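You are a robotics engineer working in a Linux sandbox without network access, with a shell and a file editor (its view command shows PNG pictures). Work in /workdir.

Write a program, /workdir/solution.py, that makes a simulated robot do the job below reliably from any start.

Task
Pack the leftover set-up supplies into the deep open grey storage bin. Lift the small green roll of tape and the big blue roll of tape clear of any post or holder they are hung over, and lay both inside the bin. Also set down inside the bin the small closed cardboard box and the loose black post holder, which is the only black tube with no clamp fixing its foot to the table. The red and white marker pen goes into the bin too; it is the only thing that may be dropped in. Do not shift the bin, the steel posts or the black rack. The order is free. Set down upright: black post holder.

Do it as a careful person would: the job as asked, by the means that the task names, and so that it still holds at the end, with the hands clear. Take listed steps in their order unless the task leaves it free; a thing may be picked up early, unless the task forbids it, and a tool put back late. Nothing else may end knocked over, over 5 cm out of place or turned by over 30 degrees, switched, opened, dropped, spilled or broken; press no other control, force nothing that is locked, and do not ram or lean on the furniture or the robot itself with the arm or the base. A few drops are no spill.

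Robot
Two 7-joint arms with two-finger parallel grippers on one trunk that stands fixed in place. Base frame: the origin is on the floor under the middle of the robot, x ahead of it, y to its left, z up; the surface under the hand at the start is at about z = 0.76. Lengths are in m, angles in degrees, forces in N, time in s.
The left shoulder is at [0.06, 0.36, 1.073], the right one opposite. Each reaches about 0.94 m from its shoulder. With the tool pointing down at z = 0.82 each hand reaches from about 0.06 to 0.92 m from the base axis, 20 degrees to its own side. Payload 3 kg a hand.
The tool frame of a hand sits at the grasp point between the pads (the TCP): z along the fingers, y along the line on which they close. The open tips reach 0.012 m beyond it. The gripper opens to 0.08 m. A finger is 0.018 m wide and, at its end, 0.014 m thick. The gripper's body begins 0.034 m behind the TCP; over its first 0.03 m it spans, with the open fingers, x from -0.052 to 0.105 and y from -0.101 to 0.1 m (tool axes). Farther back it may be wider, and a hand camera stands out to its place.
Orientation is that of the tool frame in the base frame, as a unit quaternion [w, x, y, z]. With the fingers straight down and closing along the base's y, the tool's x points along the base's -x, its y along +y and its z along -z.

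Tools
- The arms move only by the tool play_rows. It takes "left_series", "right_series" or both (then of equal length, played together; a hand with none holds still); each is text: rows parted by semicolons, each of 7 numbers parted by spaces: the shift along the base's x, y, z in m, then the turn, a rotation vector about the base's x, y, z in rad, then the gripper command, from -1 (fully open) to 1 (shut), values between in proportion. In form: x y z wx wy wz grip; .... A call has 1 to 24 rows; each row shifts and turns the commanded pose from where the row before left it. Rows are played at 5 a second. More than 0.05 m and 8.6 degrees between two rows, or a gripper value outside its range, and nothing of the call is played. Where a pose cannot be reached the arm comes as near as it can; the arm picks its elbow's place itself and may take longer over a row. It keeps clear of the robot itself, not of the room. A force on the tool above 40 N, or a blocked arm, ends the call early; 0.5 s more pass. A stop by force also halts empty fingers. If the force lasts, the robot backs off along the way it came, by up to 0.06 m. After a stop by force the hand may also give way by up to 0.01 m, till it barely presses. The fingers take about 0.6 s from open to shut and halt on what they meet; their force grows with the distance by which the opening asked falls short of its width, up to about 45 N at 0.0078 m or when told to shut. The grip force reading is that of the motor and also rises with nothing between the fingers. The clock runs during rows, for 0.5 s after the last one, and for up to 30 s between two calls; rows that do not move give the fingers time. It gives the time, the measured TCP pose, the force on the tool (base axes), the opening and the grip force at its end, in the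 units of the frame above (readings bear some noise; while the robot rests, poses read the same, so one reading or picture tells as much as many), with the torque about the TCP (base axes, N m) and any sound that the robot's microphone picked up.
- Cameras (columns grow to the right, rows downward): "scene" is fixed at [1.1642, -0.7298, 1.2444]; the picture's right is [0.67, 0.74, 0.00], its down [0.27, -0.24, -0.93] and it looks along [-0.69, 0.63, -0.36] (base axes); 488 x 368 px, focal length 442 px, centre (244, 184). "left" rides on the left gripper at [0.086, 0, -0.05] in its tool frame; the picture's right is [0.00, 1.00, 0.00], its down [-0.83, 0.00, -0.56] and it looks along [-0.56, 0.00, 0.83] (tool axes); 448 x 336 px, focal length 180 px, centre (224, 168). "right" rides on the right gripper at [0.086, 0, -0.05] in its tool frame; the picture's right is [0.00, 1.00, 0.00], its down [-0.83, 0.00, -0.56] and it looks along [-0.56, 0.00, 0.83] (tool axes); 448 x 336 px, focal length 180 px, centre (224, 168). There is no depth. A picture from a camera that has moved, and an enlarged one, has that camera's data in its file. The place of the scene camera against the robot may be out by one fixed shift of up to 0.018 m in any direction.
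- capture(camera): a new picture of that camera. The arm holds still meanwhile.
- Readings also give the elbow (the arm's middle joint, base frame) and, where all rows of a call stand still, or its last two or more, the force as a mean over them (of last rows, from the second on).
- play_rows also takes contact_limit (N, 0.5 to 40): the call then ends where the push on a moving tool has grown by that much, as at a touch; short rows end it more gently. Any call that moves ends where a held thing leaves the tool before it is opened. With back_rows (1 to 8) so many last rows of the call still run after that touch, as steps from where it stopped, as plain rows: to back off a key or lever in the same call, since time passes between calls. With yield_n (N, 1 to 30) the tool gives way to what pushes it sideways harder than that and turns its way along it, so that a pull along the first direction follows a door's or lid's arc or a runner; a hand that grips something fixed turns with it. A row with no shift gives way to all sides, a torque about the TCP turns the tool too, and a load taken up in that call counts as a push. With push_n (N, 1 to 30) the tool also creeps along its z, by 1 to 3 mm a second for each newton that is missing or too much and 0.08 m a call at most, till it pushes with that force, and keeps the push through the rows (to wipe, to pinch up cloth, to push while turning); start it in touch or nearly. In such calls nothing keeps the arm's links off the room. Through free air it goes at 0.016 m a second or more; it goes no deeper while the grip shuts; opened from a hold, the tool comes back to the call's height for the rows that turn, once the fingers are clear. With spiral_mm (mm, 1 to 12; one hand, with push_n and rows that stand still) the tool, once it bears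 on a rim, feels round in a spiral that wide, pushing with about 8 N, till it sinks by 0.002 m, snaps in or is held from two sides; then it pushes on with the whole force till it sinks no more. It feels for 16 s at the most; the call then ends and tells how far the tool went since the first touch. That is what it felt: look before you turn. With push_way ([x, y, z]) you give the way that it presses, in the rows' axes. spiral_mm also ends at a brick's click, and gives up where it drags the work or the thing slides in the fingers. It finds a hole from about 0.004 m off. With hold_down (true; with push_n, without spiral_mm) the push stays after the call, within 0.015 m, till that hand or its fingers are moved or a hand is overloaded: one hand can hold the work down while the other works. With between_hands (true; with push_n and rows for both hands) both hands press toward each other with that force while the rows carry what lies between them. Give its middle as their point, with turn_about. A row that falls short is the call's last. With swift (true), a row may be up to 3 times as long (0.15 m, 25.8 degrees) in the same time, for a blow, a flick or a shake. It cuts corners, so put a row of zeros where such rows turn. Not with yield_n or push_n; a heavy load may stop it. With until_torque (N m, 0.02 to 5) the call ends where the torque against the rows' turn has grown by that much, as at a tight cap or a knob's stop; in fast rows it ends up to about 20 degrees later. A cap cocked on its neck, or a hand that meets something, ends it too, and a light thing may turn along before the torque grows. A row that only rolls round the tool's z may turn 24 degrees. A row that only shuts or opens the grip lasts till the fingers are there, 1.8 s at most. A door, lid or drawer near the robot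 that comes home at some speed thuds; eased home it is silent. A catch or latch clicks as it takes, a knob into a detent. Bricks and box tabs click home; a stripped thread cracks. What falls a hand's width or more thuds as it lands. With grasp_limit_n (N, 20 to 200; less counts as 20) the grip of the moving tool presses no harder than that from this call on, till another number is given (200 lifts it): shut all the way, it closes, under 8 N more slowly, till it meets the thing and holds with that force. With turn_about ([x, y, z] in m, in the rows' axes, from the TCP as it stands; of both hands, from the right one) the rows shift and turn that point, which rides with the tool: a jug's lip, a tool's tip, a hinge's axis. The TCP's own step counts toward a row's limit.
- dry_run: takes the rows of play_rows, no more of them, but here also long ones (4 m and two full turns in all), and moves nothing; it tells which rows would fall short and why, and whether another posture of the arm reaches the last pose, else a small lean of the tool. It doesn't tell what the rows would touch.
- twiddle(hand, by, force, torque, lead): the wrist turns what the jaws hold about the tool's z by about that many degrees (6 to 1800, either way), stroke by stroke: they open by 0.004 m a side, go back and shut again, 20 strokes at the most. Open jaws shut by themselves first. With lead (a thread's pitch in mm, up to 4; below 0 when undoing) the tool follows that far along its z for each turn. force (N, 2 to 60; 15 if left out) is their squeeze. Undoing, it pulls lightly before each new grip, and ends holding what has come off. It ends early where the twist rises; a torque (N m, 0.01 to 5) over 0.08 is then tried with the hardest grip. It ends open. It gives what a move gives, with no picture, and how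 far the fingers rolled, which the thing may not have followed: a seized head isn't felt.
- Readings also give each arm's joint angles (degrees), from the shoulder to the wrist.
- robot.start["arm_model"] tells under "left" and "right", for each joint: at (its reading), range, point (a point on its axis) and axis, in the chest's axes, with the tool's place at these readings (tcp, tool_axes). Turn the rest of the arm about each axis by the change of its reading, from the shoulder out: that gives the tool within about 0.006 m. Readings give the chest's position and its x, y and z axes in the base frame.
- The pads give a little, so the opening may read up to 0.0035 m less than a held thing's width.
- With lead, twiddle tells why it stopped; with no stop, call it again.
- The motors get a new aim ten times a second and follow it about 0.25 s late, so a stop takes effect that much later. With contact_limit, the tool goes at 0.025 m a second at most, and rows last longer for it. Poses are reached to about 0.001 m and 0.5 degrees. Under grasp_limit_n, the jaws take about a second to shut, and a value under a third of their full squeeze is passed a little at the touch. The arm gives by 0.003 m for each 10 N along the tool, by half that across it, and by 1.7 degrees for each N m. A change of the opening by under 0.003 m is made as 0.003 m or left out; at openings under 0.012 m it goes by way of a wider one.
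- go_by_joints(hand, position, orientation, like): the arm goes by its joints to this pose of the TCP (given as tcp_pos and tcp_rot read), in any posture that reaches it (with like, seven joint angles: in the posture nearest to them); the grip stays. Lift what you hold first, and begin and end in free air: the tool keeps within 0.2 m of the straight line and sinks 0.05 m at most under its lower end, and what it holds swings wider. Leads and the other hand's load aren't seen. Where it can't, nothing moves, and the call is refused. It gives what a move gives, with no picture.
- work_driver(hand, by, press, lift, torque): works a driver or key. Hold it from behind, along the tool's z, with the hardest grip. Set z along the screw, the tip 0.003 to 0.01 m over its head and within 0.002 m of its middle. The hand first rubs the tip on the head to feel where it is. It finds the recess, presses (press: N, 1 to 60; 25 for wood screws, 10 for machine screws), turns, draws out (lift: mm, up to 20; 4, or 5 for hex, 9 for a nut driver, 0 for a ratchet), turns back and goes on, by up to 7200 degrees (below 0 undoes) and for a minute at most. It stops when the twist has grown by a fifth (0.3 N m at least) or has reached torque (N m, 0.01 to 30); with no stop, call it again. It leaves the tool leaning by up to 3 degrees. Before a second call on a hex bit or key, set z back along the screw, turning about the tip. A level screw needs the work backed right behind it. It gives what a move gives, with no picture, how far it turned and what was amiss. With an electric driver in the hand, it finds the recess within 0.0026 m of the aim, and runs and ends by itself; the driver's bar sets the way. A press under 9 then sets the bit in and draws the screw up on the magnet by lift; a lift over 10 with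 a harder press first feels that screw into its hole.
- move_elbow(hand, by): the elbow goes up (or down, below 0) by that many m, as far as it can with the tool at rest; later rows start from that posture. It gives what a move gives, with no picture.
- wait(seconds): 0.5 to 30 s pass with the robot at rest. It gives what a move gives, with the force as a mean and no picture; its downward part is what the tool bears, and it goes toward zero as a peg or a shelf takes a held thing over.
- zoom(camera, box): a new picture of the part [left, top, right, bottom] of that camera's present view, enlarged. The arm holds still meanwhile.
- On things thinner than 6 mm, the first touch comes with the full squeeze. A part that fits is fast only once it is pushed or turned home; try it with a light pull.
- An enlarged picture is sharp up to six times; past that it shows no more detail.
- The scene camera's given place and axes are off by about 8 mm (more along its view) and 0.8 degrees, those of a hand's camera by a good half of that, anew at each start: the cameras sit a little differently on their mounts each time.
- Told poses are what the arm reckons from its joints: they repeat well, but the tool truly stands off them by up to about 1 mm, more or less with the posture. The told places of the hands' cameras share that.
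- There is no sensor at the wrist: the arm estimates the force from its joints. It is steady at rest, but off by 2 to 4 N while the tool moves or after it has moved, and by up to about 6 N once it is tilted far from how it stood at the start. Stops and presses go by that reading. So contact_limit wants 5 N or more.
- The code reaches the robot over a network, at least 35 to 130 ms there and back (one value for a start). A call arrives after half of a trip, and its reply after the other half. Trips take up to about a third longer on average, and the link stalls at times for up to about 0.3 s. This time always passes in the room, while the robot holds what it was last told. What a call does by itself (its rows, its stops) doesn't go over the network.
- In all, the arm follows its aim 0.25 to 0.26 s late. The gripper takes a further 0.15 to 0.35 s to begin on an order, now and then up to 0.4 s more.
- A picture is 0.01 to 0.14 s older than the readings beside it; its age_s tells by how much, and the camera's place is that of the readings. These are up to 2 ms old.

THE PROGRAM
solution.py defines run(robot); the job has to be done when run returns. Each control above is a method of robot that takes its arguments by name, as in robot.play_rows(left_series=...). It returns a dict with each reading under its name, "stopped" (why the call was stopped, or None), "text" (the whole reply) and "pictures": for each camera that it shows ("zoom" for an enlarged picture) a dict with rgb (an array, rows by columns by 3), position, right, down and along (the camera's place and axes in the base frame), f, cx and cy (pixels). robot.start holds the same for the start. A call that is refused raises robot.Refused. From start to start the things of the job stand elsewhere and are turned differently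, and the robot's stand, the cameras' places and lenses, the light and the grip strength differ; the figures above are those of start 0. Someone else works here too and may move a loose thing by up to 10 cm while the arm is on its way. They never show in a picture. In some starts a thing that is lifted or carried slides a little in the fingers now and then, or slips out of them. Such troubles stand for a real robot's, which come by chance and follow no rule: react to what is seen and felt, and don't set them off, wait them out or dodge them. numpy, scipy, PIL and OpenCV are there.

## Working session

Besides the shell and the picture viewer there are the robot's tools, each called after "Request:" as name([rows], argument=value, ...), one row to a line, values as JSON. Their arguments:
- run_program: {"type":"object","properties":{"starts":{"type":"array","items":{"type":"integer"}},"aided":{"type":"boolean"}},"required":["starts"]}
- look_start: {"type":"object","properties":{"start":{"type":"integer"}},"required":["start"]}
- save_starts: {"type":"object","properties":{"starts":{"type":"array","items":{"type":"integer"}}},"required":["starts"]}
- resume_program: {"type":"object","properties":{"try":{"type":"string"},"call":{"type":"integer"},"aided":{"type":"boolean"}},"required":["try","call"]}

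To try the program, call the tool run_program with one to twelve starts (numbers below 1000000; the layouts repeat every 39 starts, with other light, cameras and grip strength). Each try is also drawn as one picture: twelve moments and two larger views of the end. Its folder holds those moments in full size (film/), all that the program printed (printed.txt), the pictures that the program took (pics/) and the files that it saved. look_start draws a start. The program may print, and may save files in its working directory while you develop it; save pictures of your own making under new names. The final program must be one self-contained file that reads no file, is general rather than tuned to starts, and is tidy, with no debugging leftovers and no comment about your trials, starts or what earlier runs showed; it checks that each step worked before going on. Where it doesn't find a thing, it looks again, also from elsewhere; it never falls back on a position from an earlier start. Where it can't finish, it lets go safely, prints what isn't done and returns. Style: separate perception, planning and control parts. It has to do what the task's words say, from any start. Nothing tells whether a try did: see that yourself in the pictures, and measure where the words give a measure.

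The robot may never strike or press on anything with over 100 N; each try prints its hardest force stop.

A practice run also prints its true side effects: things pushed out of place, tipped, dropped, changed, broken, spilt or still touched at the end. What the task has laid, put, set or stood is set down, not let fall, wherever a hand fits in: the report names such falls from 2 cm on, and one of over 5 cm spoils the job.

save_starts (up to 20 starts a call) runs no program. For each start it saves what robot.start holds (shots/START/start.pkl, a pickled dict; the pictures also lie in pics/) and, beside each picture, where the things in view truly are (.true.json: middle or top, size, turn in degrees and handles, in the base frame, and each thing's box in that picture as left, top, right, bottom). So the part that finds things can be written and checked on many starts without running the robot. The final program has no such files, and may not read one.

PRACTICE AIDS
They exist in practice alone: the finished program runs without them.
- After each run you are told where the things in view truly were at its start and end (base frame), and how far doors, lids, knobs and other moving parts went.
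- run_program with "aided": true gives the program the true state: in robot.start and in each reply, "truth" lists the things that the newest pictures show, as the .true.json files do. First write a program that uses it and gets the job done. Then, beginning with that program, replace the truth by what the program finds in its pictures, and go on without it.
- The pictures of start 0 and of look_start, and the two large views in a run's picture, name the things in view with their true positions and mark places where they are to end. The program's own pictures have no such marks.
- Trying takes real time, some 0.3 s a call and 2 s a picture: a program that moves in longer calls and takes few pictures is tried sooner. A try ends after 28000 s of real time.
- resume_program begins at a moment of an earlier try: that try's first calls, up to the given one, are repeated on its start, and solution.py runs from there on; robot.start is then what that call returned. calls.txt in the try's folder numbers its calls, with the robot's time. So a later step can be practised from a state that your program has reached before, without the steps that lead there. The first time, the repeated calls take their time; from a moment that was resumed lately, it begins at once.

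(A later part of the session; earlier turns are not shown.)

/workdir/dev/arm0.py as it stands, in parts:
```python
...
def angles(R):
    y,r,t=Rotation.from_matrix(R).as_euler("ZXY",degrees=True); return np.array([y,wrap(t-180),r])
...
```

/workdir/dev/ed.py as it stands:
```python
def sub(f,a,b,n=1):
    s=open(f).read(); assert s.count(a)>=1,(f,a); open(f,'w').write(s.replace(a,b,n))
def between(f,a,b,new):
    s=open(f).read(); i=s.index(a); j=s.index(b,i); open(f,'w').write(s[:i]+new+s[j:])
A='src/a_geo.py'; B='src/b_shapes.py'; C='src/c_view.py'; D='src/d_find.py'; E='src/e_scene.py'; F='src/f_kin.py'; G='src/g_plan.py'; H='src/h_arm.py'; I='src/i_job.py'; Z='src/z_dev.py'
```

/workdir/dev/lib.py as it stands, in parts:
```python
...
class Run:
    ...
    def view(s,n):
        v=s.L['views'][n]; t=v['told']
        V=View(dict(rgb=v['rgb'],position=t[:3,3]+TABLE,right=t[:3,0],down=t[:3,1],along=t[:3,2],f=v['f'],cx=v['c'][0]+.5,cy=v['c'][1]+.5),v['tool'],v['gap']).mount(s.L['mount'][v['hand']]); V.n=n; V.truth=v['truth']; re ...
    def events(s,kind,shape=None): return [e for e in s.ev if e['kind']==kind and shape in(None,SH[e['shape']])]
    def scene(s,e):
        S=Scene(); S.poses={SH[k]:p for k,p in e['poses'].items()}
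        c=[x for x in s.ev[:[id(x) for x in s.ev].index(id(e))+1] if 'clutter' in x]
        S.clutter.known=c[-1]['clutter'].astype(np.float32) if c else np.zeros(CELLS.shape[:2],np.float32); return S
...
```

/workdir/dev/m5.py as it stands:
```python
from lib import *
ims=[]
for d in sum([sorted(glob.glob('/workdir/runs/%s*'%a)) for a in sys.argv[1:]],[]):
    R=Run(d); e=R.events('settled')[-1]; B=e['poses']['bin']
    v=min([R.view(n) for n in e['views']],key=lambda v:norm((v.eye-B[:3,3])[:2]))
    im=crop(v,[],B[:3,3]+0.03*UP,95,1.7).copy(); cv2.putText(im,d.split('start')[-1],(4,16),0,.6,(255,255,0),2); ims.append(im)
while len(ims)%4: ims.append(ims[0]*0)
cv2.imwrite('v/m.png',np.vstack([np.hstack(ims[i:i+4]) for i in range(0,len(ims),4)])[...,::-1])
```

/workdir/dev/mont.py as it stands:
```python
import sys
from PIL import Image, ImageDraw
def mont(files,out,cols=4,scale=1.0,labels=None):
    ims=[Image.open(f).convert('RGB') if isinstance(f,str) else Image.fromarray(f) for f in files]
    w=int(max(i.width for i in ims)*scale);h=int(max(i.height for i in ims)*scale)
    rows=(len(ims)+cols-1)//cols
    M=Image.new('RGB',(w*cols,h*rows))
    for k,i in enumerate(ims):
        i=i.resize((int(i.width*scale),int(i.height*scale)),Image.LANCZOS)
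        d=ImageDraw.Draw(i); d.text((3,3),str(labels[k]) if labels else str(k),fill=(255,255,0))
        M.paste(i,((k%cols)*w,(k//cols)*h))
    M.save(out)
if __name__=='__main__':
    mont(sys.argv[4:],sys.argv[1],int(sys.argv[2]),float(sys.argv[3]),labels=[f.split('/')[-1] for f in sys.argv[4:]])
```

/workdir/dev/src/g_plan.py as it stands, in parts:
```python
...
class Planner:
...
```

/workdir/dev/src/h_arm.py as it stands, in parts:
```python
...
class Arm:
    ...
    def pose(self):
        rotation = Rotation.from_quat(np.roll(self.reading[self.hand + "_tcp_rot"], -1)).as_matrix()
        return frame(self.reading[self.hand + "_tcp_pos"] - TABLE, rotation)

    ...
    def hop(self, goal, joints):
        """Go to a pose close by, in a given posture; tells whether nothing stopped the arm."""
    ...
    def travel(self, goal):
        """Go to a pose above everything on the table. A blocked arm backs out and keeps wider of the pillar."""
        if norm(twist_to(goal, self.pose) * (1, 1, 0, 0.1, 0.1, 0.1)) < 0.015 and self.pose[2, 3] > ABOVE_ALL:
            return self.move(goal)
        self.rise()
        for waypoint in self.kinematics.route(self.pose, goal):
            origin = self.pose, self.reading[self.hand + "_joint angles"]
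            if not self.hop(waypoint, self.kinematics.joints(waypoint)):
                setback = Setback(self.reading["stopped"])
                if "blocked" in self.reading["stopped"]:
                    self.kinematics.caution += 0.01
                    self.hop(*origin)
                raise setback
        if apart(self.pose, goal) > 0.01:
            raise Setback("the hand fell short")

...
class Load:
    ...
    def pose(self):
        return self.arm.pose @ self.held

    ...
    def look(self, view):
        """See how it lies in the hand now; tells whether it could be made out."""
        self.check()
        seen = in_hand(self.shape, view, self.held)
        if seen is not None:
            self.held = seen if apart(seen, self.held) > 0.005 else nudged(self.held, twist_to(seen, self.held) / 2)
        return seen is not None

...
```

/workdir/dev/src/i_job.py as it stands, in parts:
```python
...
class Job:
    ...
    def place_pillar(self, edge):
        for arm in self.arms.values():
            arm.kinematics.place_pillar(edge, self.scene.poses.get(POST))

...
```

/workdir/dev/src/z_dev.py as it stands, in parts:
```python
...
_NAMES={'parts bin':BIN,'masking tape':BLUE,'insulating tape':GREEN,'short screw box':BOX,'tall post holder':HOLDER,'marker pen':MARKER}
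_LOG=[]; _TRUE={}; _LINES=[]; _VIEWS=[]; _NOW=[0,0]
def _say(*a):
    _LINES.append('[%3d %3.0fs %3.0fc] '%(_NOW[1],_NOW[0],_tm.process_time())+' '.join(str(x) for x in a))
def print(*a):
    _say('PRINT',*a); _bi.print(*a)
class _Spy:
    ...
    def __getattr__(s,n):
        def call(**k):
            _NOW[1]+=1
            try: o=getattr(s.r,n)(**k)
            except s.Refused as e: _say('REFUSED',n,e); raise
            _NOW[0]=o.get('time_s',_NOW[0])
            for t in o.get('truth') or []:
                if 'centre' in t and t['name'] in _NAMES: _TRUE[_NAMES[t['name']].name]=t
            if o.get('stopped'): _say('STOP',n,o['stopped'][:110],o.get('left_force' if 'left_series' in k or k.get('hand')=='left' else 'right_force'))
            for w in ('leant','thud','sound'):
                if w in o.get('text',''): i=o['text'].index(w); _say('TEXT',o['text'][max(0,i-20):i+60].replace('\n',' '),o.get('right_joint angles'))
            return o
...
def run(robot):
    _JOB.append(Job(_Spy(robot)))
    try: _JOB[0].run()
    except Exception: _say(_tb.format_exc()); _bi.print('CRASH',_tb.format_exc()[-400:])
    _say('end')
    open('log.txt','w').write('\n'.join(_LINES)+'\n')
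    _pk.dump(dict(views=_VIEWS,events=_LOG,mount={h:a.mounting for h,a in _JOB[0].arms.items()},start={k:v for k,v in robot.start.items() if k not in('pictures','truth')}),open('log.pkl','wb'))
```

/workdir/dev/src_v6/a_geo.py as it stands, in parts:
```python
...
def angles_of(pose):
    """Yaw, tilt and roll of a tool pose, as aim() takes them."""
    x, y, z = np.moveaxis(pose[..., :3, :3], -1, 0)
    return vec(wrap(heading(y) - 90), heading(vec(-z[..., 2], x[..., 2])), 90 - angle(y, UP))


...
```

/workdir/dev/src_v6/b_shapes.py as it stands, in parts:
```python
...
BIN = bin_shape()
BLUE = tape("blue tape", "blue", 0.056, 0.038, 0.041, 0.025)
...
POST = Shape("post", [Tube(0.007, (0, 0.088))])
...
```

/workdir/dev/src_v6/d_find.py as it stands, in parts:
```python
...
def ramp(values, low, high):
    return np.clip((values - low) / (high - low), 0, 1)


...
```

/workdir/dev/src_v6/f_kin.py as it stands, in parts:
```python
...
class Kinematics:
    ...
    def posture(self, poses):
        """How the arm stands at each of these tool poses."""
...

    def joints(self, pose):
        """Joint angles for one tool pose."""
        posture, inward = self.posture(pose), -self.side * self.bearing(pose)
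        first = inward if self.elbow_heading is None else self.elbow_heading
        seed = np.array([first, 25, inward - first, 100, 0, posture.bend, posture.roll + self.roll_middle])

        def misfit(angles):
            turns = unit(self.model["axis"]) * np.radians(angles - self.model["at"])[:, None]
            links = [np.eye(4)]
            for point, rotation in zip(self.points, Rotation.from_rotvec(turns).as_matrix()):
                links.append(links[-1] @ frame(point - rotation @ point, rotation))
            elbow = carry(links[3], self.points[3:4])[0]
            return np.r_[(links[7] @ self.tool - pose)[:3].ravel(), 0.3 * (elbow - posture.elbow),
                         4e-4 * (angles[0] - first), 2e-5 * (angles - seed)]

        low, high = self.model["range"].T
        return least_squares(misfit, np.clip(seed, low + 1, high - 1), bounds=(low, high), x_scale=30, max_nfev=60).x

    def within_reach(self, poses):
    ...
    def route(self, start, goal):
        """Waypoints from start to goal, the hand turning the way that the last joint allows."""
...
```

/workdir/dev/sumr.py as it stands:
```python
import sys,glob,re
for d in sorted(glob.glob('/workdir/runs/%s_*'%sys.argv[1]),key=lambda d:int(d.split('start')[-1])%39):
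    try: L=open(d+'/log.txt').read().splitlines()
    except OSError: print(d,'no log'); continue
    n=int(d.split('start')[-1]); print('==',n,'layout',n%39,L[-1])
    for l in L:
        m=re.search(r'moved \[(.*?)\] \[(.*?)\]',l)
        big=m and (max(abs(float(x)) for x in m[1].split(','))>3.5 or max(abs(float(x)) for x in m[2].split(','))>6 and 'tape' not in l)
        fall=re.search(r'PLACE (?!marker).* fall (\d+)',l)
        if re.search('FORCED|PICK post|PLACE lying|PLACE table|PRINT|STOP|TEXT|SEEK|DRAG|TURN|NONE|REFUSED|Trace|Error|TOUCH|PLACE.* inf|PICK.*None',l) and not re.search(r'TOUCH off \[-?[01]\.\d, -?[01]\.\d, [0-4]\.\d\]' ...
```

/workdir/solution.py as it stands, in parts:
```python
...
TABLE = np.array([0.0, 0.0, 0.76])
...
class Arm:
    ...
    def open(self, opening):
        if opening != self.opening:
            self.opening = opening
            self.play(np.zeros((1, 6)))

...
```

```bash
cd /workdir/dev; python sumr.py 029 | grep -v "STOP play_rows.*changed by" | cut -c1-220; echo; grep -v "   search" ../runs/029_start234/log.txt | cut -c1-175 | sed -n 1,45p; python m5.py 029
```

```text
== 234 layout 0 [282 491s  73c] end
   [ 66 118s  38c] TURN green tape None inf True
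   [ 81 151s  39c] PLACE green tape 10.6 tool [0.011, 0.05, 0.056] [-165.0, 9.0, -28.0] rest [0.009, 0.053, 0.013] fall 34 over 36
   [ 87 159s  40c]    in_hand green tape 22 1.20/1.20 moved [-3.6, -1.4, 1.0] [1.0, -2.0, 2.0] gap 0.0611 err [-0.3, -3.2, -1.7]  tilt 30/29
   [ 87 159s  40c] PLACE green tape 12.1 tool [0.014, 0.051, 0.06] [-165.0, 11.0, -26.0] rest [0.009, 0.055, 0.013] fall 37 over 17
   [113 199s  45c] PICK post holder right 0.9  [0.566, 0.047, 0.051] [79.0, 20.0, 0.0]
   [282 491s  73c] PRINT Everything is in the bin.
== 235 layout 1 [297 500s  71c] end
   [115 193s  44c] PICK post holder left 1.1  [0.518, 0.099, 0.051] [-101.0, 12.0, 0.0]
   [297 500s  71c] PRINT Everything is in the bin.
== 238 layout 4 [337 593s  72c] end
   [ 59 111s  35c] TURN green tape None inf True
   [112 203s  42c] PICK post holder left 1.7  [0.716, 0.1, 0.051] [79.0, 26.0, 0.0]
   [263 469s  65c] TURN marker pen left 4.5 False [0.842, 0.421, 0.016] [24.0, -0.0, 0.0]
   [290 514s  67c]    SEEK marker pen [61, 62, 63] 1.16 [0.843, 0.422, 0.009] err [2.1, -0.9, -0.2] yaw -0.0 tilt 0/0
   [307 548s  68c]    in_hand marker pen 66 1.03/0.98 moved [-3.6, -0.3, 0.1] [4.0, -6.0, -0.0] gap 0.017 err [5.0, 0.5, -0.3] yaw -0.4 tilt 6/0
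   [311 552s  69c]    in_hand marker pen 67 0.96/0.96 moved [-8.0, 1.5, 4.4] [3.0, 0.0, 1.0] gap 0.017 err [-2.7, -13.7, -4.8] yaw -0.3 tilt 6/0
   [313 554s  69c]    in_hand marker pen 68 0.99/0.96 moved [6.1, 0.5, -1.6] [0.0, 5.0, -1.0] gap 0.017 err [-0.1, -7.2, -3.7] yaw 0.7 tilt 2/2
   [337 593s  72c] PRINT Everything is in the bin.
== 242 layout 8 [292 499s  72c] end
   [ 57 100s  37c] TURN green tape None inf True
   [ 73 133s  38c] PLACE green tape 9.5 tool [-0.01, 0.035, 0.052] [-15.0, 13.0, 25.0] rest [-0.01, 0.037, 0.013] fall 31 over 24
   [107 185s  44c] PICK post holder left 1.1  [0.567, 0.149, 0.051] [-104.0, 12.0, 0.0]
   [273 470s  69c]    in_hand marker pen 62 1.12/1.12 moved [2.9, 0.9, -4.2] [-1.0, -3.0, 0.0] gap 0.0159 err [0.7, 0.3, 4.0] yaw -0.2 tilt 3/0
   [292 499s  72c] PRINT Everything is in the bin.
== 244 layout 10 [271 466s  71c] end
   [ 60 104s  37c] TURN green tape None inf True
   [101 176s  44c] PICK post holder left 1.1  [0.618, 0.199, 0.051] [79.0, 12.0, 0.0]
   [271 466s  71c] PRINT Everything is in the bin.
== 249 layout 15 [307 529s  79c] end
   [ 62 110s  37c] TURN green tape None inf True
   [105 184s  44c] PICK post holder left 1.1  [0.566, 0.05, 0.051] [-99.0, 12.0, 0.0]
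   [154 273s  55c] PRINT blue tape: it is not to be seen where it was
   [165 289s  59c]    SEEK blue tape [40, 41, 42] 1.47 [0.609, -0.028, 0.012] err [-0.0, 0.3, 0.5]  tilt 0/0
   [307 529s  79c] PRINT Everything is in the bin.
== 254 layout 20 [304 504s  73c] end
   [ 66 116s  37c] TURN green tape None inf True
   [111 192s  44c] PICK post holder left 1.1  [0.568, 0.25, 0.051] [80.0, 12.0, 0.0]
   [304 504s  73c] PRINT Everything is in the bin.
== 258 layout 24 [282 496s  70c] end
   [ 57 106s  35c] TURN green tape None inf True
   [109 195s  42c] PICK post holder left 1.1  [0.717, 0.099, 0.051] [-102.0, 12.0, 0.0]
   [282 496s  70c] PRINT Everything is in the bin.
== 259 layout 25 [427 657s  78c] end
   [ 50  84s  31c] TEXT the right upper arm leant on something, up to 10 N chest position: [-0.0003, 0.0 [43.3, 3.3, -4.8, 125.7, 21.9, 58.9, 59.7]
   [ 51  86s  31c] STOP go_by_joints stopped (right hand): the arm was blocked; the commanded pose is now the measured one [1.1, -1.3, -0.3]
   [ 51  86s  31c] TEXT the right upper arm leant on something, up to 51 N chest position: [-0.0009, 0.0 [44.5, 3.9, -3.4, 125.8, 22.2, 56.6, 64.8]
   [ 52  87s  31c] STOP go_by_joints stopped (right hand): the arm was blocked (upper arm on something outside); the commanded pose is now the meas [2.4, -1.2, 0.2]
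   [ 52  87s  31c] TEXT the right upper arm leant on something, up to 39 N chest position: [-0.0007, 0.0 [44.3, 3.8, -3.6, 125.7, 21.9, 57.0, 64.0]
   [ 52  87s  31c] PRINT green tape: stopped (right hand): the arm was blocked; the commanded pose is now the measured one
   [ 53  88s  31c] TEXT the right upper arm leant on something, up to 29 N chest position: [-0.0001, -0. [32.7, 3.8, 9.1, 125.9, 21.1, 56.1, 66.3]
   [ 94 136s  38c] TURN green tape None inf True
   [110 170s  39c] PLACE green tape 8.2 tool [0.009, 0.029, 0.052] [-165.0, 19.0, -19.0] rest [0.009, 0.033, 0.013] fall 30 over 28
   [146 223s  44c] PICK post holder left 0.5  [0.516, 0.25, 0.051] [81.0, 20.0, 0.0]
   [273 421s  65c] DRAG box left 5.8 [0.616, -0.232, 0.066] [-15.0, -10.0, 0.0] [-0.1, 0.0, 0.0]
   [294 453s  65c] PRINT box: it is not to be seen where it was
   [326 489s  67c]    SEEK box [50, 51, 52] 1.15 [0.54, -0.172, 0.025] err [0.9, 1.0, 0.0] yaw 1.0 tilt 0/0
   [410 629s  75c]    in_hand marker pen 69 1.13/1.13 moved [4.0, -1.1, 2.3] [-2.0, -0.0, -0.0] gap 0.0157 err [-0.1, 2.8, 0.6] yaw 0.1 tilt 0/0
   [427 657s  78c] PRINT Everything is in the bin.
== 261 layout 27 [294 489s  74c] end
   [ 61 103s  37c] TURN green tape None inf True
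   [104 178s  43c] PICK post holder left 1.1  [0.567, 0.048, 0.051] [-101.0, 12.0, 0.0]
   [194 329s  62c] PRINT box: it is not to be seen where it was
   [205 345s  64c]    SEEK box [50, 51, 52] 1.31 [0.494, -0.429, 0.025] err [0.2, -0.7, 0.0] yaw -0.5 tilt 0/0
   [294 489s  74c] PRINT Everything is in the bin.

[ 54  98s  32c]    confirm bin [13, 14, 15] 1.40 err [-0.3, -0.1, 0.5] yaw 0.1 tilt 0/0
[ 66 118s  33c]    confirm green tape [16, 17, 18] 1.16 err [-0.8, -1.4, 0.0]  tilt 21/21
[ 66 118s  38c] PICK green tape left 20.8 cramped [0.709, 0.237, 0.033] [90.0, 37.0, -0.0]
[ 66 118s  38c] TURN green tape None inf True
[ 72 137s  38c]    confirm green tape [19] 1.12 err [-0.6, -1.2, -1.1]  tilt 19/21
[ 74 139s  38c]    confirm green tape [20] 0.95 err [-0.4, -1.1, -0.0]  tilt 21/21
[ 76 142s  38c]    shut 0.0611 43.0
[ 81 151s  39c]    in_hand green tape 21 1.22/1.22 moved [0.7, -0.0, -1.0] [-1.0, -0.0, -1.0] gap 0.0611 err [-0.3, -1.2, 1.4]  tilt 21/21
[ 81 151s  39c] PLACE green tape 10.6 tool [0.011, 0.05, 0.056] [-165.0, 9.0, -28.0] rest [0.009, 0.053, 0.013] fall 34 over 36
[ 87 159s  40c]    in_hand green tape 22 1.20/1.20 moved [-3.6, -1.4, 1.0] [1.0, -2.0, 2.0] gap 0.0611 err [-0.3, -3.2, -1.7]  tilt 30/29
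[ 87 159s  40c] PLACE green tape 12.1 tool [0.014, 0.051, 0.06] [-165.0, 11.0, -26.0] rest [0.009, 0.055, 0.013] fall 37 over 17
[ 89 161s  41c]    in_hand green tape 23 1.17/1.10 moved [1.0, -0.8, -0.0] [1.0, 0.0, -2.0] gap 0.0611 err [-1.8, -2.0, -0.5]  tilt 28/26
[ 89 161s  41c]    confirm bin [23] 1.10 err [-1.1, -0.9, 0.5] yaw 0.1 tilt 0/0
[104 184s  43c]    confirm bin [24, 25, 26] 1.39 err [-1.3, -1.1, -0.5] yaw 0.1 tilt 0/0
[104 184s  43c] SETTLED green tape [24, 25, 26] 1.14 [0.015, 0.063, 0.015] err [-0.9, -1.6, 1.7]  tilt 1/0 doubts []
[113 199s  45c]    confirm post holder [27, 28, 29] 1.16 err [-0.5, -2.3, 0.0] yaw -10.5 tilt 0/0
[113 199s  45c] PICK post holder right 0.9  [0.566, 0.047, 0.051] [79.0, 20.0, 0.0]
[123 217s  46c]    confirm post holder [30] 1.11 err [-0.3, -1.6, 0.0] yaw -17.1 tilt 0/0
[125 220s  47c]    confirm post holder [31] 1.15 err [-0.1, -0.8, 0.0] yaw -15.0 tilt 0/0
[127 223s  47c]    shut 0.0388 43.2
[131 229s  47c]    in_hand post holder 32 1.17/1.17 moved [-3.2, -0.0, 0.8] [-1.0, 1.0, 2.0] gap 0.0391 err [-0.1, 0.7, -1.9] yaw -12.1 tilt 1/0
[131 229s  47c] PLACE post holder 0.6 tool [0.05, -0.061, 0.056] [-180.0, 20.0, -0.0] rest [0.049, -0.068, 0.039] fall 0 over 137
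[134 235s  48c]    in_hand post holder 33 1.12/1.12 moved [-1.6, -1.1, -0.2] [1.0, 1.0, -2.0] gap 0.039 err [-1.1, -0.3, -1.7] yaw -8.5 tilt 1/0
[134 235s  48c]    confirm bin [33] 1.20 err [-0.7, 0.2, -0.5] yaw -0.1 tilt 0/0
[137 244s  48c] STOP play_rows stopped in row 14 (right hand): the force on the tool changed by as much as was asked; the commanded pose now  [0.5, 1.0, 0.9]
[137 244s  48c]    TOUCH off [0.4, 0.7, 2.0] F [0.5, 1.0, 0.9] gap 0.039
[150 261s  50c]    confirm bin [34, 35, 36] 1.39 err [0.0, -0.3, 0.5] yaw 0.1 tilt 0/0
[150 261s  50c]    confirm green tape [34, 35, 36] 1.18 err [-0.6, -0.0, 1.0]  tilt 1/0
[150 261s  50c] SETTLED post holder [34, 35, 36] 1.06 [0.049, -0.066, 0.039] err [-0.8, 2.5, -0.0] yaw -12.2 tilt 1/0 doubts []
[159 275s  51c]    confirm blue tape [37, 38, 39] 1.48 err [-0.9, -0.6, 0.5]  tilt 0/0
[159 275s  58c] PICK blue tape right 14.1  [0.569, -0.015, 0.024] [0.0, 14.0, 0.0]
[164 293s  58c]    confirm blue tape [40] 1.40 err [-0.9, -0.1, 0.5]  tilt 0/0
[166 295s  58c]    confirm blue tape [41] 1.39 err [-0.5, -0.1, 0.5]  tilt 0/0
[168 298s  58c]    shut 0.0185 42.8
[173 306s  59c]    in_hand blue tape 42 1.39/1.39 moved [1.6, -0.2, 1.0] [-1.0, -1.0, 1.0] gap 0.0185 err [-0.6, 0.6, -0.7]  tilt 1/0
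[173 306s  59c] PLACE blue tape 14.1 tool [-0.019, -0.013, 0.051] [-13.0, 15.0, -0.0] rest [-0.009, 0.033, 0.038] fall 0 over 116
[176 311s  60c]    in_hand blue tape 43 1.41/1.41 moved [1.5, 0.6, -0.1] [-1.0, 0.0, 3.0] gap 0.0185 err [-0.9, -0.3, -0.1]  tilt 0/0
[176 311s  60c]    confirm bin [43] 1.17 err [-0.8, -0.0, 0.5] yaw 0.1 tilt 0/0
[192 339s  62c]    confirm bin [44, 45, 46] 1.36 err [-0.3, -0.1, 0.5] yaw 0.0 tilt 0/0
[192 339s  63c]    confirm green tape [44, 45, 46] 0.33 err [-0.3, 0.9, 1.5]  tilt 6/0
[192 339s  64c]    confirm post holder [44, 45, 46] 1.10 err [-0.5, 2.5, -1.2] yaw -8.7 tilt 2/0
[192 339s  64c] SETTLED blue tape [44, 45, 46] 1.43 [-0.012, 0.031, 0.029] err [-1.0, -0.2, 0.2]  tilt 12/13 doubts []
[201 355s  64c]    confirm box [47, 48, 49] 1.32 err [-0.4, -0.5, 0.0] yaw -0.4 tilt 0/0
[201 355s  65c] PICK box right 4.5  [0.649, -0.515, 0.044] [2.0, 4.0, 0.0]
[207 366s  65c]    confirm box [50] 1.15 err [-0.8, 0.5, 0.0] yaw 0.8 tilt 0/0
```

View /workdir/dev/v/m.png

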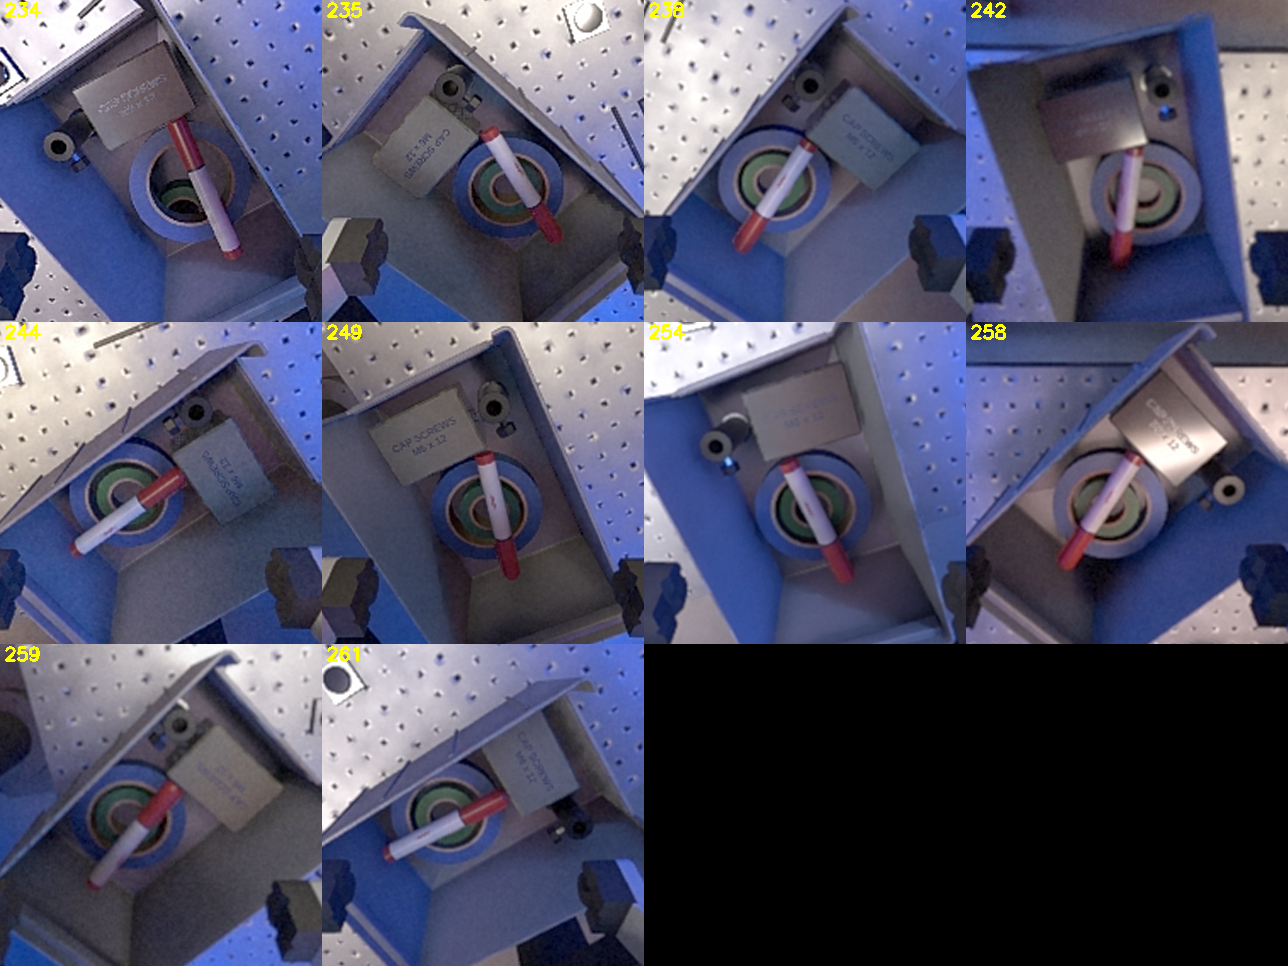

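```bash
cd /workdir/dev; grep -h "PLACE post" ../runs/029*/log.txt | cut -c1-140; sed -n 44,58p ../runs/029_start259/calls.txt | cut -c1-420; grep -v "   search" ../runs/029_start259/log.txt | head -12 | cut -c1-250
```

```text
[131 229s  47c] PLACE post holder 0.6 tool [0.05, -0.061, 0.056] [-180.0, 20.0, -0.0] rest [0.049, -0.068, 0.039] fall 0 over 137
[133 226s  46c] PLACE post holder 1.3 tool [-0.045, -0.063, 0.057] [2.0, 11.0, 0.0] rest [-0.044, -0.069, 0.039] fall 2 over 47
[130 236s  44c] PLACE post holder 1.4 tool [0.049, -0.059, 0.055] [176.0, 26.0, -0.0] rest [0.048, -0.066, 0.039] fall -0 over 137
[125 219s  46c] PLACE post holder 1.3 tool [-0.045, -0.061, 0.056] [2.0, 11.0, 1.0] rest [-0.044, -0.068, 0.039] fall 0 over 49
[116 204s  46c] PLACE post holder 0.9 tool [0.046, -0.06, 0.055] [178.0, 12.0, -0.0] rest [0.046, -0.066, 0.039] fall 0 over 50
[119 208s  46c] PLACE post holder 1.1 tool [-0.045, -0.061, 0.055] [2.0, 12.0, -0.0] rest [-0.045, -0.068, 0.039] fall 0 over 49
[126 220s  45c] PLACE post holder 1.0 tool [0.046, -0.061, 0.056] [178.0, 12.0, -0.0] rest [0.045, -0.068, 0.039] fall -0 over 48
[127 227s  43c] PLACE post holder 1.1 tool [-0.046, -0.06, 0.056] [2.0, 11.0, 0.0] rest [-0.045, -0.067, 0.039] fall 0 over 48
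[169 258s  46c] PLACE post holder 0.2 tool [0.049, -0.061, 0.055] [176.0, 21.0, 0.0] rest [0.049, -0.068, 0.039] fall 0 over 137
[118 202s  45c] PLACE post holder 1.3 tool [-0.045, -0.061, 0.056] [2.0, 11.0, 0.0] rest [-0.044, -0.068, 0.039] fall 0 over 48
44 78.0 s go_by_joints
45 79.1 s go_by_joints
46 80.1 s go_by_joints
47 81.1 s go_by_joints
48 82.1 s go_by_joints
49 83.2 s go_by_joints
50 84.5 s go_by_joints
51 85.7 s go_by_joints
52 86.6 s go_by_joints
53 87.8 s go_by_joints
54 88.6 s go_by_joints
55 89.5 s go_by_joints
56 90.3 s go_by_joints
57 90.4 s capture
58 91.6 s go_by_joints
[ 50  84s  31c] TEXT the right upper arm leant on something, up to 10 N chest position: [-0.0003, 0.0 [43.3, 3.3, -4.8, 125.7, 21.9, 58.9, 59.7]
[ 51  86s  31c] STOP go_by_joints stopped (right hand): the arm was blocked; the commanded pose is now the measured one [1.1, -1.3, -0.3]
[ 51  86s  31c] TEXT the right upper arm leant on something, up to 51 N chest position: [-0.0009, 0.0 [44.5, 3.9, -3.4, 125.8, 22.2, 56.6, 64.8]
[ 52  87s  31c] STOP go_by_joints stopped (right hand): the arm was blocked (upper arm on something outside); the commanded pose is now the meas [2.4, -1.2, 0.2]
[ 52  87s  31c] TEXT the right upper arm leant on something, up to 39 N chest position: [-0.0007, 0.0 [44.3, 3.8, -3.6, 125.7, 21.9, 57.0, 64.0]
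[ 52  87s  31c] PRINT green tape: stopped (right hand): the arm was blocked; the commanded pose is now the measured one
[ 53  88s  31c] TEXT the right upper arm leant on something, up to 29 N chest position: [-0.0001, -0. [32.7, 3.8, 9.1, 125.9, 21.1, 56.1, 66.3]
[ 75 109s  32c]    confirm bin [13, 14, 15] 1.40 err [-0.5, 0.5, 0.5] yaw 0.3 tilt 0/0
[ 94 136s  33c]    confirm green tape [16, 17, 18] 1.12 err [-1.3, 1.0, -2.5]  tilt 22/21
[ 94 136s  38c] PICK green tape left 18.6 cramped [0.659, 0.44, 0.031] [90.0, 38.0, 0.0]
[ 94 136s  38c] TURN green tape None inf True
[101 156s  38c]    confirm green tape [19] 1.12 err [-0.9, 1.0, -0.9]  tilt 21/21
```

Request:
look_start(start=259)

```text
time_s: 0.0
left_tcp_pos: [0.4638, 0.2806, 1.148]
left_tcp_rot: [-0.001, 0.0, 1.0, 0.0]
left_force: [0.0, 0.0, 0.0]
left_ft_torque: [0.0, 0.0, 0.0]
left_finger_gap: 0.08
left_gripper_force: 0.1
left_joint angles: [4.2, -26.7, 5.9, 134.1, 2.8, 72.5, 8.7]
left_elbow: [-0.0091, 0.357, 1.392]
right_tcp_pos: [0.5211, -0.0575, 1.1797]
right_tcp_rot: [0.0, 0.0, 1.0, 0.0]
right_force: [0.0, 0.0, 0.0]
right_ft_torque: [0.0, 0.0, 0.0]
right_finger_gap: 0.08
right_gripper_force: 0.0
right_joint angles: [26.8, -2.2, 6.4, 105.0, 0.3, 77.1, 33.1]
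right_elbow: [0.118, -0.32, 1.3921]
chest position: [-0.0, 0.0002, 1.0731]
chest axes: [[1.0, 0.0, 0.0], [0.0, 1.0, 0.0], [0.0, 0.0, 1.0]]
pictures: runs/030_start259/pics/000_scene.png, runs/030_start259/pics/000_right.png, runs/030_start259/pics/000_left.png
```

```bash
cd /workdir/dev; cat > q13.py <<'E'
from lib import *
R=Run('029_start259'); K=R.K['right']; e=R.events('confirm')[0]; S=R.scene(e)
S.clutter.edge=S.poses[BLUE][0,3]-.16
for k in R.K.values(): k.place_pillar(S.clutter.edge,S.poses[POST])
P=Planner(S,R.K); start=R.view(12).tool
print(K.pillar,[ (v['hand'],v['call']) for v in R.L['views'][10:17]])
L=P.look('right',S.poses[BIN][:3,3],start); print(L.cost)
for g in L.tools:
    print('goal',g[:3,3].round(3),angles_of(g).round())
    for w in K.route(start,g): print('   ',w[:3,3].round(3),angles_of(w).round(),K.joints(w).round(1),'room %.3f'%K.posture(w).room, K.posture(w).elbow.round(3))
    start=g
E
python q13.py
```

```text
[[ 0.17196736 -1.        ]
 [ 0.25596736 -0.44016514]] [('right', 33), ('right', 38), ('right', 43), ('right', 57), ('right', 66), ('right', 75), ('left', 88)]
1.4500000000000002
goal [0.41  0.039 0.23 ] [-40.  18.   0.]
    [ 0.576 -0.24   0.274] [ 4. 27. -0.] [ 31.   16.2 -21.5 101.3   8.1  90.3   3.3] room 0.021 [ 0.215 -0.302  0.595]
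    [ 0.552 -0.2    0.268] [-3. 25. -0.] [ 31.   12.4 -17.1 107.1  10.4  85.9  13. ] room 0.017 [ 0.197 -0.306  0.605]
    [ 0.529 -0.16   0.261] [-9. 24. -0.] [ 31.    9.2 -12.6 112.3  12.8  80.9  22.4] room 0.015 [ 0.181 -0.308  0.612]
    [ 0.505 -0.12   0.255] [-15.  23.  -0.] [ 31.    6.6  -8.  116.9  15.2  75.6  31.7] room 0.015 [ 0.167 -0.309  0.618]
    [ 0.481 -0.081  0.249] [-21.  22.  -0.] [ 31.    4.7  -3.  120.7  17.6  70.1  40.9] room 0.018 [ 0.155 -0.308  0.621]
    [ 0.457 -0.041  0.243] [-28.  20.  -0.] [ 31.    3.7   2.2 123.6  19.6  64.5  50.3] room 0.024 [ 0.146 -0.304  0.623]
    [ 0.433 -0.001  0.236] [-34.  19.  -0.] [ 31.    3.4   7.6 125.6  21.   58.8  60.2] room 0.032 [ 0.14  -0.299  0.624]
    [0.41  0.039 0.23 ] [-40.  18.   0.] [ 31.    4.1  13.2 126.5  21.3  53.4  70.8] room 0.044 [ 0.138 -0.291  0.623]
goal [ 0.42  -0.069  0.23 ] [60. 28.  0.]
    [ 0.415 -0.015  0.23 ] [10. 23.  0.] [ 31.    7.8   9.4 119.   10.6  73.6  25.7] room 0.047 [ 0.159 -0.285  0.615]
    [ 0.42  -0.069  0.23 ] [60. 28.  0.] [ 31.    7.   11.7 120.   -9.5  80.3 -13.2] room 0.049 [ 0.153 -0.284  0.617]
goal [ 0.522 -0.002  0.23 ] [-180.   18.    0.]
    [ 0.471 -0.035  0.23 ] [120.  23.   0.] [ 31.    5.1  13.9 124.8 -27.4  59.5 -59. ] room 0.048 [ 0.142 -0.287  0.621]
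    [ 0.522 -0.002  0.23 ] [-180.   18.    0.] [  31.     6.6    8.3  127.2  -22.1   34.1 -123.8] room 0.042 [ 0.155 -0.289  0.618]
```

```bash
cd /workdir/dev; cat > q14.py <<'E'
from lib import *
R=Run('029_start259'); K=R.K['right']; e=R.events('confirm')[0]; S=R.scene(e)
S.clutter.edge=S.poses[BLUE][0,3]-.16
for k in R.K.values(): k.place_pillar(S.clutter.edge,S.poses[POST])
P=Planner(S,R.K); start=R.view(12).tool
L=P.look('right',S.poses[BIN][:3,3],start)
W=[((w[:3,3]+TABLE).tolist(),np.roll(Rotation.from_matrix(w[:3,:3]).as_quat(),1).tolist(),K.joints(w).tolist()) for w in K.route(start,L.tools[0])]
open('../solution.py','w').write('W=%r\n'%W+'''
def run(robot):
    print(robot.start.get('right_joint angles'))
    for p,q,j in W[:7]:
        r=robot.go_by_joints(hand='right',position=p,orientation=q,like=j)
        print([round(x,1) for x in j],r['right_joint angles'],r['stopped'],'leant' in r['text'],r['time_s'])
    print(r['text'][:900])
''')
E
python q14.py
```

```text
(no output)
```

Request:
resume_program(try="029_start259", call=43)

```text
start 259: the program ran to its end; ended at 55 s after 7 calls; force stops 0; side effects: none; picture: runs/031_start259/film.png
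truly, at the start (base frame, m): masking tape middle [0.52, 0.233, 0.772], turned -90.0 degrees; parts bin top [0.459, -0.003, 0.764], turned 125.0 degrees; short screw box middle [0.616, -0.233, 0.785], turned -84.0 degrees; insulating tape middle [0.66, 0.435, 0.784], turned -90.0 degrees; tall post holder middle [0.515, 0.25, 0.795], turned -90.0 degrees; marker pen middle [0.566, 0.459, 0.769], turned -74.0 degrees; parts bin middle [0.459, -0.003, 0.822], turned 125.0 degrees; upper mirror knob middle [0.667, 0.218, 0.862], turned to 0.0 degrees (shut 0.0, open 120.0); waveplate lever middle [0.714, 0.022, 0.854], turned to -0.0 degrees (shut 0.0, open 46.0); lower mirror knob middle [0.691, 0.242, 0.828], turned to 0.0 degrees (shut 0.0, open 120.0); beam shutter middle [0.71, -0.242, 0.865], slid to 0.0 (shut 0.0, open 0.025); filter wheel middle [0.734, -0.168, 0.845], turned to 0.0 degrees (shut 0.0, open 270.0); short optical post middle [0.66, 0.39, 0.791], turned -90.0 degrees; long optical post middle [0.66, 0.429, 0.803], turned -90.0 degrees; hex key middle [0.635, -0.09, 0.762], turned -90.0 degrees; post rack middle [0.66, 0.37, 0.773], turned -90.0 degrees
truly, at the end (base frame, m): masking tape middle [0.52, 0.233, 0.772], turned -90.0 degrees; parts bin top [0.459, -0.003, 0.764], turned 125.0 degrees; short screw box middle [0.616, -0.233, 0.785], turned -84.0 degrees; insulating tape middle [0.66, 0.435, 0.784], turned -90.0 degrees; tall post holder middle [0.515, 0.25, 0.795], turned -90.0 degrees; marker pen middle [0.566, 0.459, 0.769], turned -74.0 degrees; parts bin middle [0.459, -0.003, 0.822], turned 125.0 degrees; cured mirror middle [0.633, 0.05, 0.768], turned -98.0 degrees; waveplate lever middle [0.714, 0.022, 0.854], turned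 to -0.0 degrees (shut 0.0, open 46.0); hex key middle [0.635, -0.09, 0.762], turned -90.0 degrees; upper mirror knob middle [0.667, 0.218, 0.862], turned to 0.0 degrees (shut 0.0, open 120.0); filter wheel middle [0.734, -0.168, 0.845], turned to 0.0 degrees (shut 0.0, open 270.0); beam shutter middle [0.71, -0.242, 0.865], slid to 0.0 (shut 0.0, open 0.025); lower mirror knob middle [0.691, 0.242, 0.828], turned to 0.0 degrees (shut 0.0, open 120.0)
truly, parts that move: upper mirror knob turns from 0 (shut) to 120 (open) degrees: 0 at the start, 0 to 0 on the way, 0 at the end; waveplate lever turns from 0 (shut) to 46 (open) degrees: -0 at the start, -0 to -0 on the way, -0 at the end; lower mirror knob turns from 0 (shut) to 120 (open) degrees: 0 at the start, 0 to 0 on the way, 0 at the end; beam shutter slides from 0 (shut) to 25 (open) mm: 0 at the start, 0 to 0 on the way, 0 at the end; filter wheel turns from 0 (shut) to 270 (open) degrees: 0 at the start, 0 to 0 on the way, 0 at the end; laser key switch turns from 0 (shut) to 90 (open) degrees: 0 at the start, 0 to 0 on the way, 0 at the end; current dial turns from 0 (shut) to 270 (open) degrees: 0 at the start, 0 to 0 on the way, 0 at the end; laser emergency stop slides from 0 (shut) to 6 (open) mm: 0 at the start, 0 to 0 on the way, 0 at the end
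[29.6, 20.5, -24.3, 95.0, 5.8, 94.2, -6.4]
[31.0, 16.2, -21.5, 101.3, 8.1, 90.3, 3.3] [32.5, 16.5, -23.1, 101.1, 8.5, 90.6, 3.2] None False 48.6
[31.0, 12.4, -17.1, 107.1, 10.4, 85.9, 13.0] [30.1, 12.3, -16.1, 107.1, 10.0, 85.7, 13.2] None False 49.6
[31.0, 9.2, -12.6, 112.3, 12.8, 80.9, 22.4] [32.7, 9.4, -14.3, 112.1, 13.0, 81.2, 22.3] None False 50.6
[31.0, 6.6, -8.0, 116.9, 15.2, 75.6, 31.7] [35.1, 6.7, -12.3, 116.7, 15.7, 75.9, 31.4] None False 51.6
[31.0, 4.7, -3.0, 120.7, 17.6, 70.1, 40.9] [37.7, 4.9, -9.9, 120.5, 18.0, 70.4, 40.6] None False 52.6
[31.0, 3.7, 2.2, 123.6, 19.6, 64.5, 50.3] [40.3, 3.5, -7.3, 123.9, 20.2, 64.4, 50.0] None False 53.6
[31.0, 3.4, 7.6, 125.6, 21.0, 58.8, 60.2] [43.1, 3.4, -4.5, 125.4, 21.7, 59.2, 59.7] None False 54.8
time_s: 54.8
left_tcp_pos: [0.3608, 0.3602, 1.3593]
left_tcp_rot: [0.0, 0.002, 1.0, 0.002]
left_force: [0.8, -0.6, -1.5]
left_ft_torque: [-0.1, -0.06, 0.06]
left_finger_gap: 0.08
left_gripper_force: 0.0
left_joint angles: [-0.1, -37.9, 0.1, 110.6, -0.1, 107.3, -0.2]
left_elbow: [-0.0692, 0.3598, 1.3732]
right_tcp_pos: [0.4329, -0.0006, 0.9963]
right_tcp_rot: [-0.161, 0.287, 0.943, 0.048]
right_force: [0.3, -0.8, 0.1]
right_ft_torque: [0.21, 0.01, -0.04]
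right_finger_gap: 0.08
right_gripper_force: 0.0
right_joint angles: [43.1, 3.4, -4.5, 125.4, 21.7, 59.2, 59.7]
right_elbow: [0.138, -0.296, 1.3829]
chest position: [-0.0001, 0.0002, 1.0731]
chest axes: [[1.0, 0.0, 0.0001], [0.0, 1.0, 0.0], [-0.0001, 0.0, 1.0]]
```

```bash
cd /workdir/dev; cat >> q14.py <<'E'
open('../solution.py','w').write('W=%r\n'%W+'''
def run(robot):
    for n in (1,3,4,5,6,7):
        p,q,j=W[n]; out=[]
        for first in ((31,) if n<4 else (26,22,18,14,10,18,22,26,30)):
            k=list(j); k[2]+=k[0]-first; k[0]=first
            r=robot.go_by_joints(hand='right',position=p,orientation=q,like=k)
            out.append('%d>%.0f%s'%(first,r['right_joint angles'][0],'!'*('leant' in r['text'])))
        print(n,round(j[1],1),' '.join(out))
''')
E
python q14.py
```

```text
(no output)
```

Request:
resume_program(try="029_start259", call=43)

```text
start 259: the program ran to its end; ended at 85 s after 38 calls; force stops 0; side effects: none; picture: runs/032_start259/film.png
truly, at the start (base frame, m): masking tape middle [0.52, 0.233, 0.772], turned -90.0 degrees; parts bin top [0.459, -0.003, 0.764], turned 125.0 degrees; short screw box middle [0.616, -0.233, 0.785], turned -84.0 degrees; insulating tape middle [0.66, 0.435, 0.784], turned -90.0 degrees; tall post holder middle [0.515, 0.25, 0.795], turned -90.0 degrees; marker pen middle [0.566, 0.459, 0.769], turned -74.0 degrees; parts bin middle [0.459, -0.003, 0.822], turned 125.0 degrees; upper mirror knob middle [0.667, 0.218, 0.862], turned to 0.0 degrees (shut 0.0, open 120.0); waveplate lever middle [0.714, 0.022, 0.854], turned to -0.0 degrees (shut 0.0, open 46.0); lower mirror knob middle [0.691, 0.242, 0.828], turned to 0.0 degrees (shut 0.0, open 120.0); beam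 shutter middle [0.71, -0.242, 0.865], slid to 0.0 (shut 0.0, open 0.025); filter wheel middle [0.734, -0.168, 0.845], turned to 0.0 degrees (shut 0.0, open 270.0); short optical post middle [0.66, 0.39, 0.791], turned -90.0 degrees; long optical post middle [0.66, 0.429, 0.803], turned -90.0 degrees; hex key middle [0.635, -0.09, 0.762], turned -90.0 degrees; post rack middle [0.66, 0.37, 0.773], turned -90.0 degrees
truly, at the end (base frame, m): masking tape middle [0.52, 0.233, 0.772], turned -90.0 degrees; parts bin top [0.459, -0.003, 0.764], turned 125.0 degrees; short screw box middle [0.616, -0.233, 0.785], turned -84.0 degrees; insulating tape middle [0.66, 0.435, 0.784], turned -90.0 degrees; tall post holder middle [0.515, 0.25, 0.795], turned -90.0 degrees; marker pen middle [0.566, 0.459, 0.769], turned -74.0 degrees; parts bin middle [0.459, -0.003, 0.822], turned 125.0 degrees; cured mirror middle [0.633, 0.05, 0.768], turned -98.0 degrees; waveplate lever middle [0.714, 0.022, 0.854], turned to -0.0 degrees (shut 0.0, open 46.0); upper mirror knob middle [0.667, 0.218, 0.862], turned to 0.0 degrees (shut 0.0, open 120.0); hex key middle [0.635, -0.09, 0.762], turned -90.0 degrees; lower mirror knob middle [0.691, 0.242, 0.828], turned to 0.0 degrees (shut 0.0, open 120.0); filter wheel middle [0.734, -0.168, 0.845], turned to 0.0 degrees (shut 0.0, open 270.0); beam shutter middle [0.71, -0.242, 0.865], slid to 0.0 (shut 0.0, open 0.025)
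truly, parts that move: upper mirror knob turns from 0 (shut) to 120 (open) degrees: 0 at the start, 0 to 0 on the way, 0 at the end; waveplate lever turns from 0 (shut) to 46 (open) degrees: -0 at the start, -0 to -0 on the way, -0 at the end; lower mirror knob turns from 0 (shut) to 120 (open) degrees: 0 at the start, 0 to 0 on the way, 0 at the end; beam shutter slides from 0 (shut) to 25 (open) mm: 0 at the start, 0 to 0 on the way, 0 at the end; filter wheel turns from 0 (shut) to 270 (open) degrees: 0 at the start, 0 to 0 on the way, 0 at the end; pump laser shutter slides from 0 (shut) to 40 (open) mm: 40 at the start, 40 to 40 on the way, 40 at the end
1 12.4 31>30
3 6.6 31>35
4 4.7 26>28 22>28 18>18 14>18 10>18 18>18 22>18 26>18 30>30
5 3.7 26>32 22>32 18>20 14>20 10>20 18>20 22>20 26>20 30>20
6 3.4 26>23 22>23 18>23 14>23 10>11 18>11 22>11 26>24 30>24
7 4.1 26>27 22>27 18>27 14>15 10>15 18>15 22>15 26>24 30>24
```

```bash
cd /workdir/dev; python - <<'E'
from ed import *
sub(F,'''    def joints(self, pose):
        """Joint angles for one tool pose."""
''','''    def joints(self, pose, present):
        """Joint angles to ask for at one tool pose. With the upper arm plumb, the first and third joints share
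        any turn; the first is then asked back, lest its housing swing round against the pillar."""
''')
sub(F,'''        return least_squares(misfit, np.clip(seed, low + 1, high - 1), bounds=(low, high), x_scale=30, max_nfev=60).x
''','''        angles = least_squares(misfit, np.clip(seed, low + 1, high - 1), bounds=(low, high), x_scale=30, max_nfev=60).x
        exchange = np.array([1, 0, -1, 0, 0, 0, 0])
        return angles - exchange * np.clip(exchange @ (present - angles) / 2, 0, 8) * ramp(abs(angles[1]), 12, 6)
''')
sub(H,'''            origin = self.pose, self.reading[self.hand + "_joint angles"]
            if not self.hop(waypoint, self.kinematics.joints(waypoint)):
''','''            origin, joints = self.pose, self.reading[self.hand + "_joint angles"]
            if not self.hop(waypoint, self.kinematics.joints(waypoint, joints)):
''')
sub(H,'self.hop(*origin)','self.hop(origin, joints)')
sub(Z,'''            if o.get('stopped'): _say(''','''            if o.get('right_joint angles'): _Q1[0]=max(_Q1[0],o['right_joint angles'][0])
            if o.get('stopped'): _say(''')
sub(Z,"_LOG=[];","_Q1=[0]; _LOG=[];")
sub(Z,"_say('end')","_say('end q1max',_Q1[0])")
E
grep -n "joints(" *.py src/*.py | grep -v go_by | cut -c1-140; grep -l "leant" ../runs/0[12]*/log.txt
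```

```text
k1.py:4:    p=frame((x,y,z),aim(a,t)); P=K.posture(p); print((x,y,z,a,t),K.joints(p).round(),P.elbow.round(2),P.spare.round(3),P.bend.round(
k4.py:7:    for w in K.route(a,b): print('    ',w[:3,3].round(2),K.posture(w).room.round(3),K.joints(w).round(),K.posture(w).strain().round(
k5.py:10:        q=K.joints(w); p,ax=links(K,q); ps=K.posture(w)
k6.py:5:        q=K.joints(w); ps=K.posture(w)
k7.py:11:            q=K.joints(w); links=[np.eye(4)]
q13.py:10:    for w in K.route(start,g): print('   ',w[:3,3].round(3),angles_of(w).round(),K.joints(w).round(1),'room %.3f'%K.posture(w).roo
q14.py:7:W=[((w[:3,3]+TABLE).tolist(),np.roll(Rotation.from_matrix(w[:3,:3]).as_quat(),1).tolist(),K.joints(w).tolist()) for w in K.route(st
src/f_kin.py:94:    def joints(self, pose, present):
src/h_arm.py:82:            if not self.hop(waypoint, self.kinematics.joints(waypoint, joints)):
../runs/015_start25/log.txt
../runs/020_start122/log.txt
../runs/029_start259/log.txt
```

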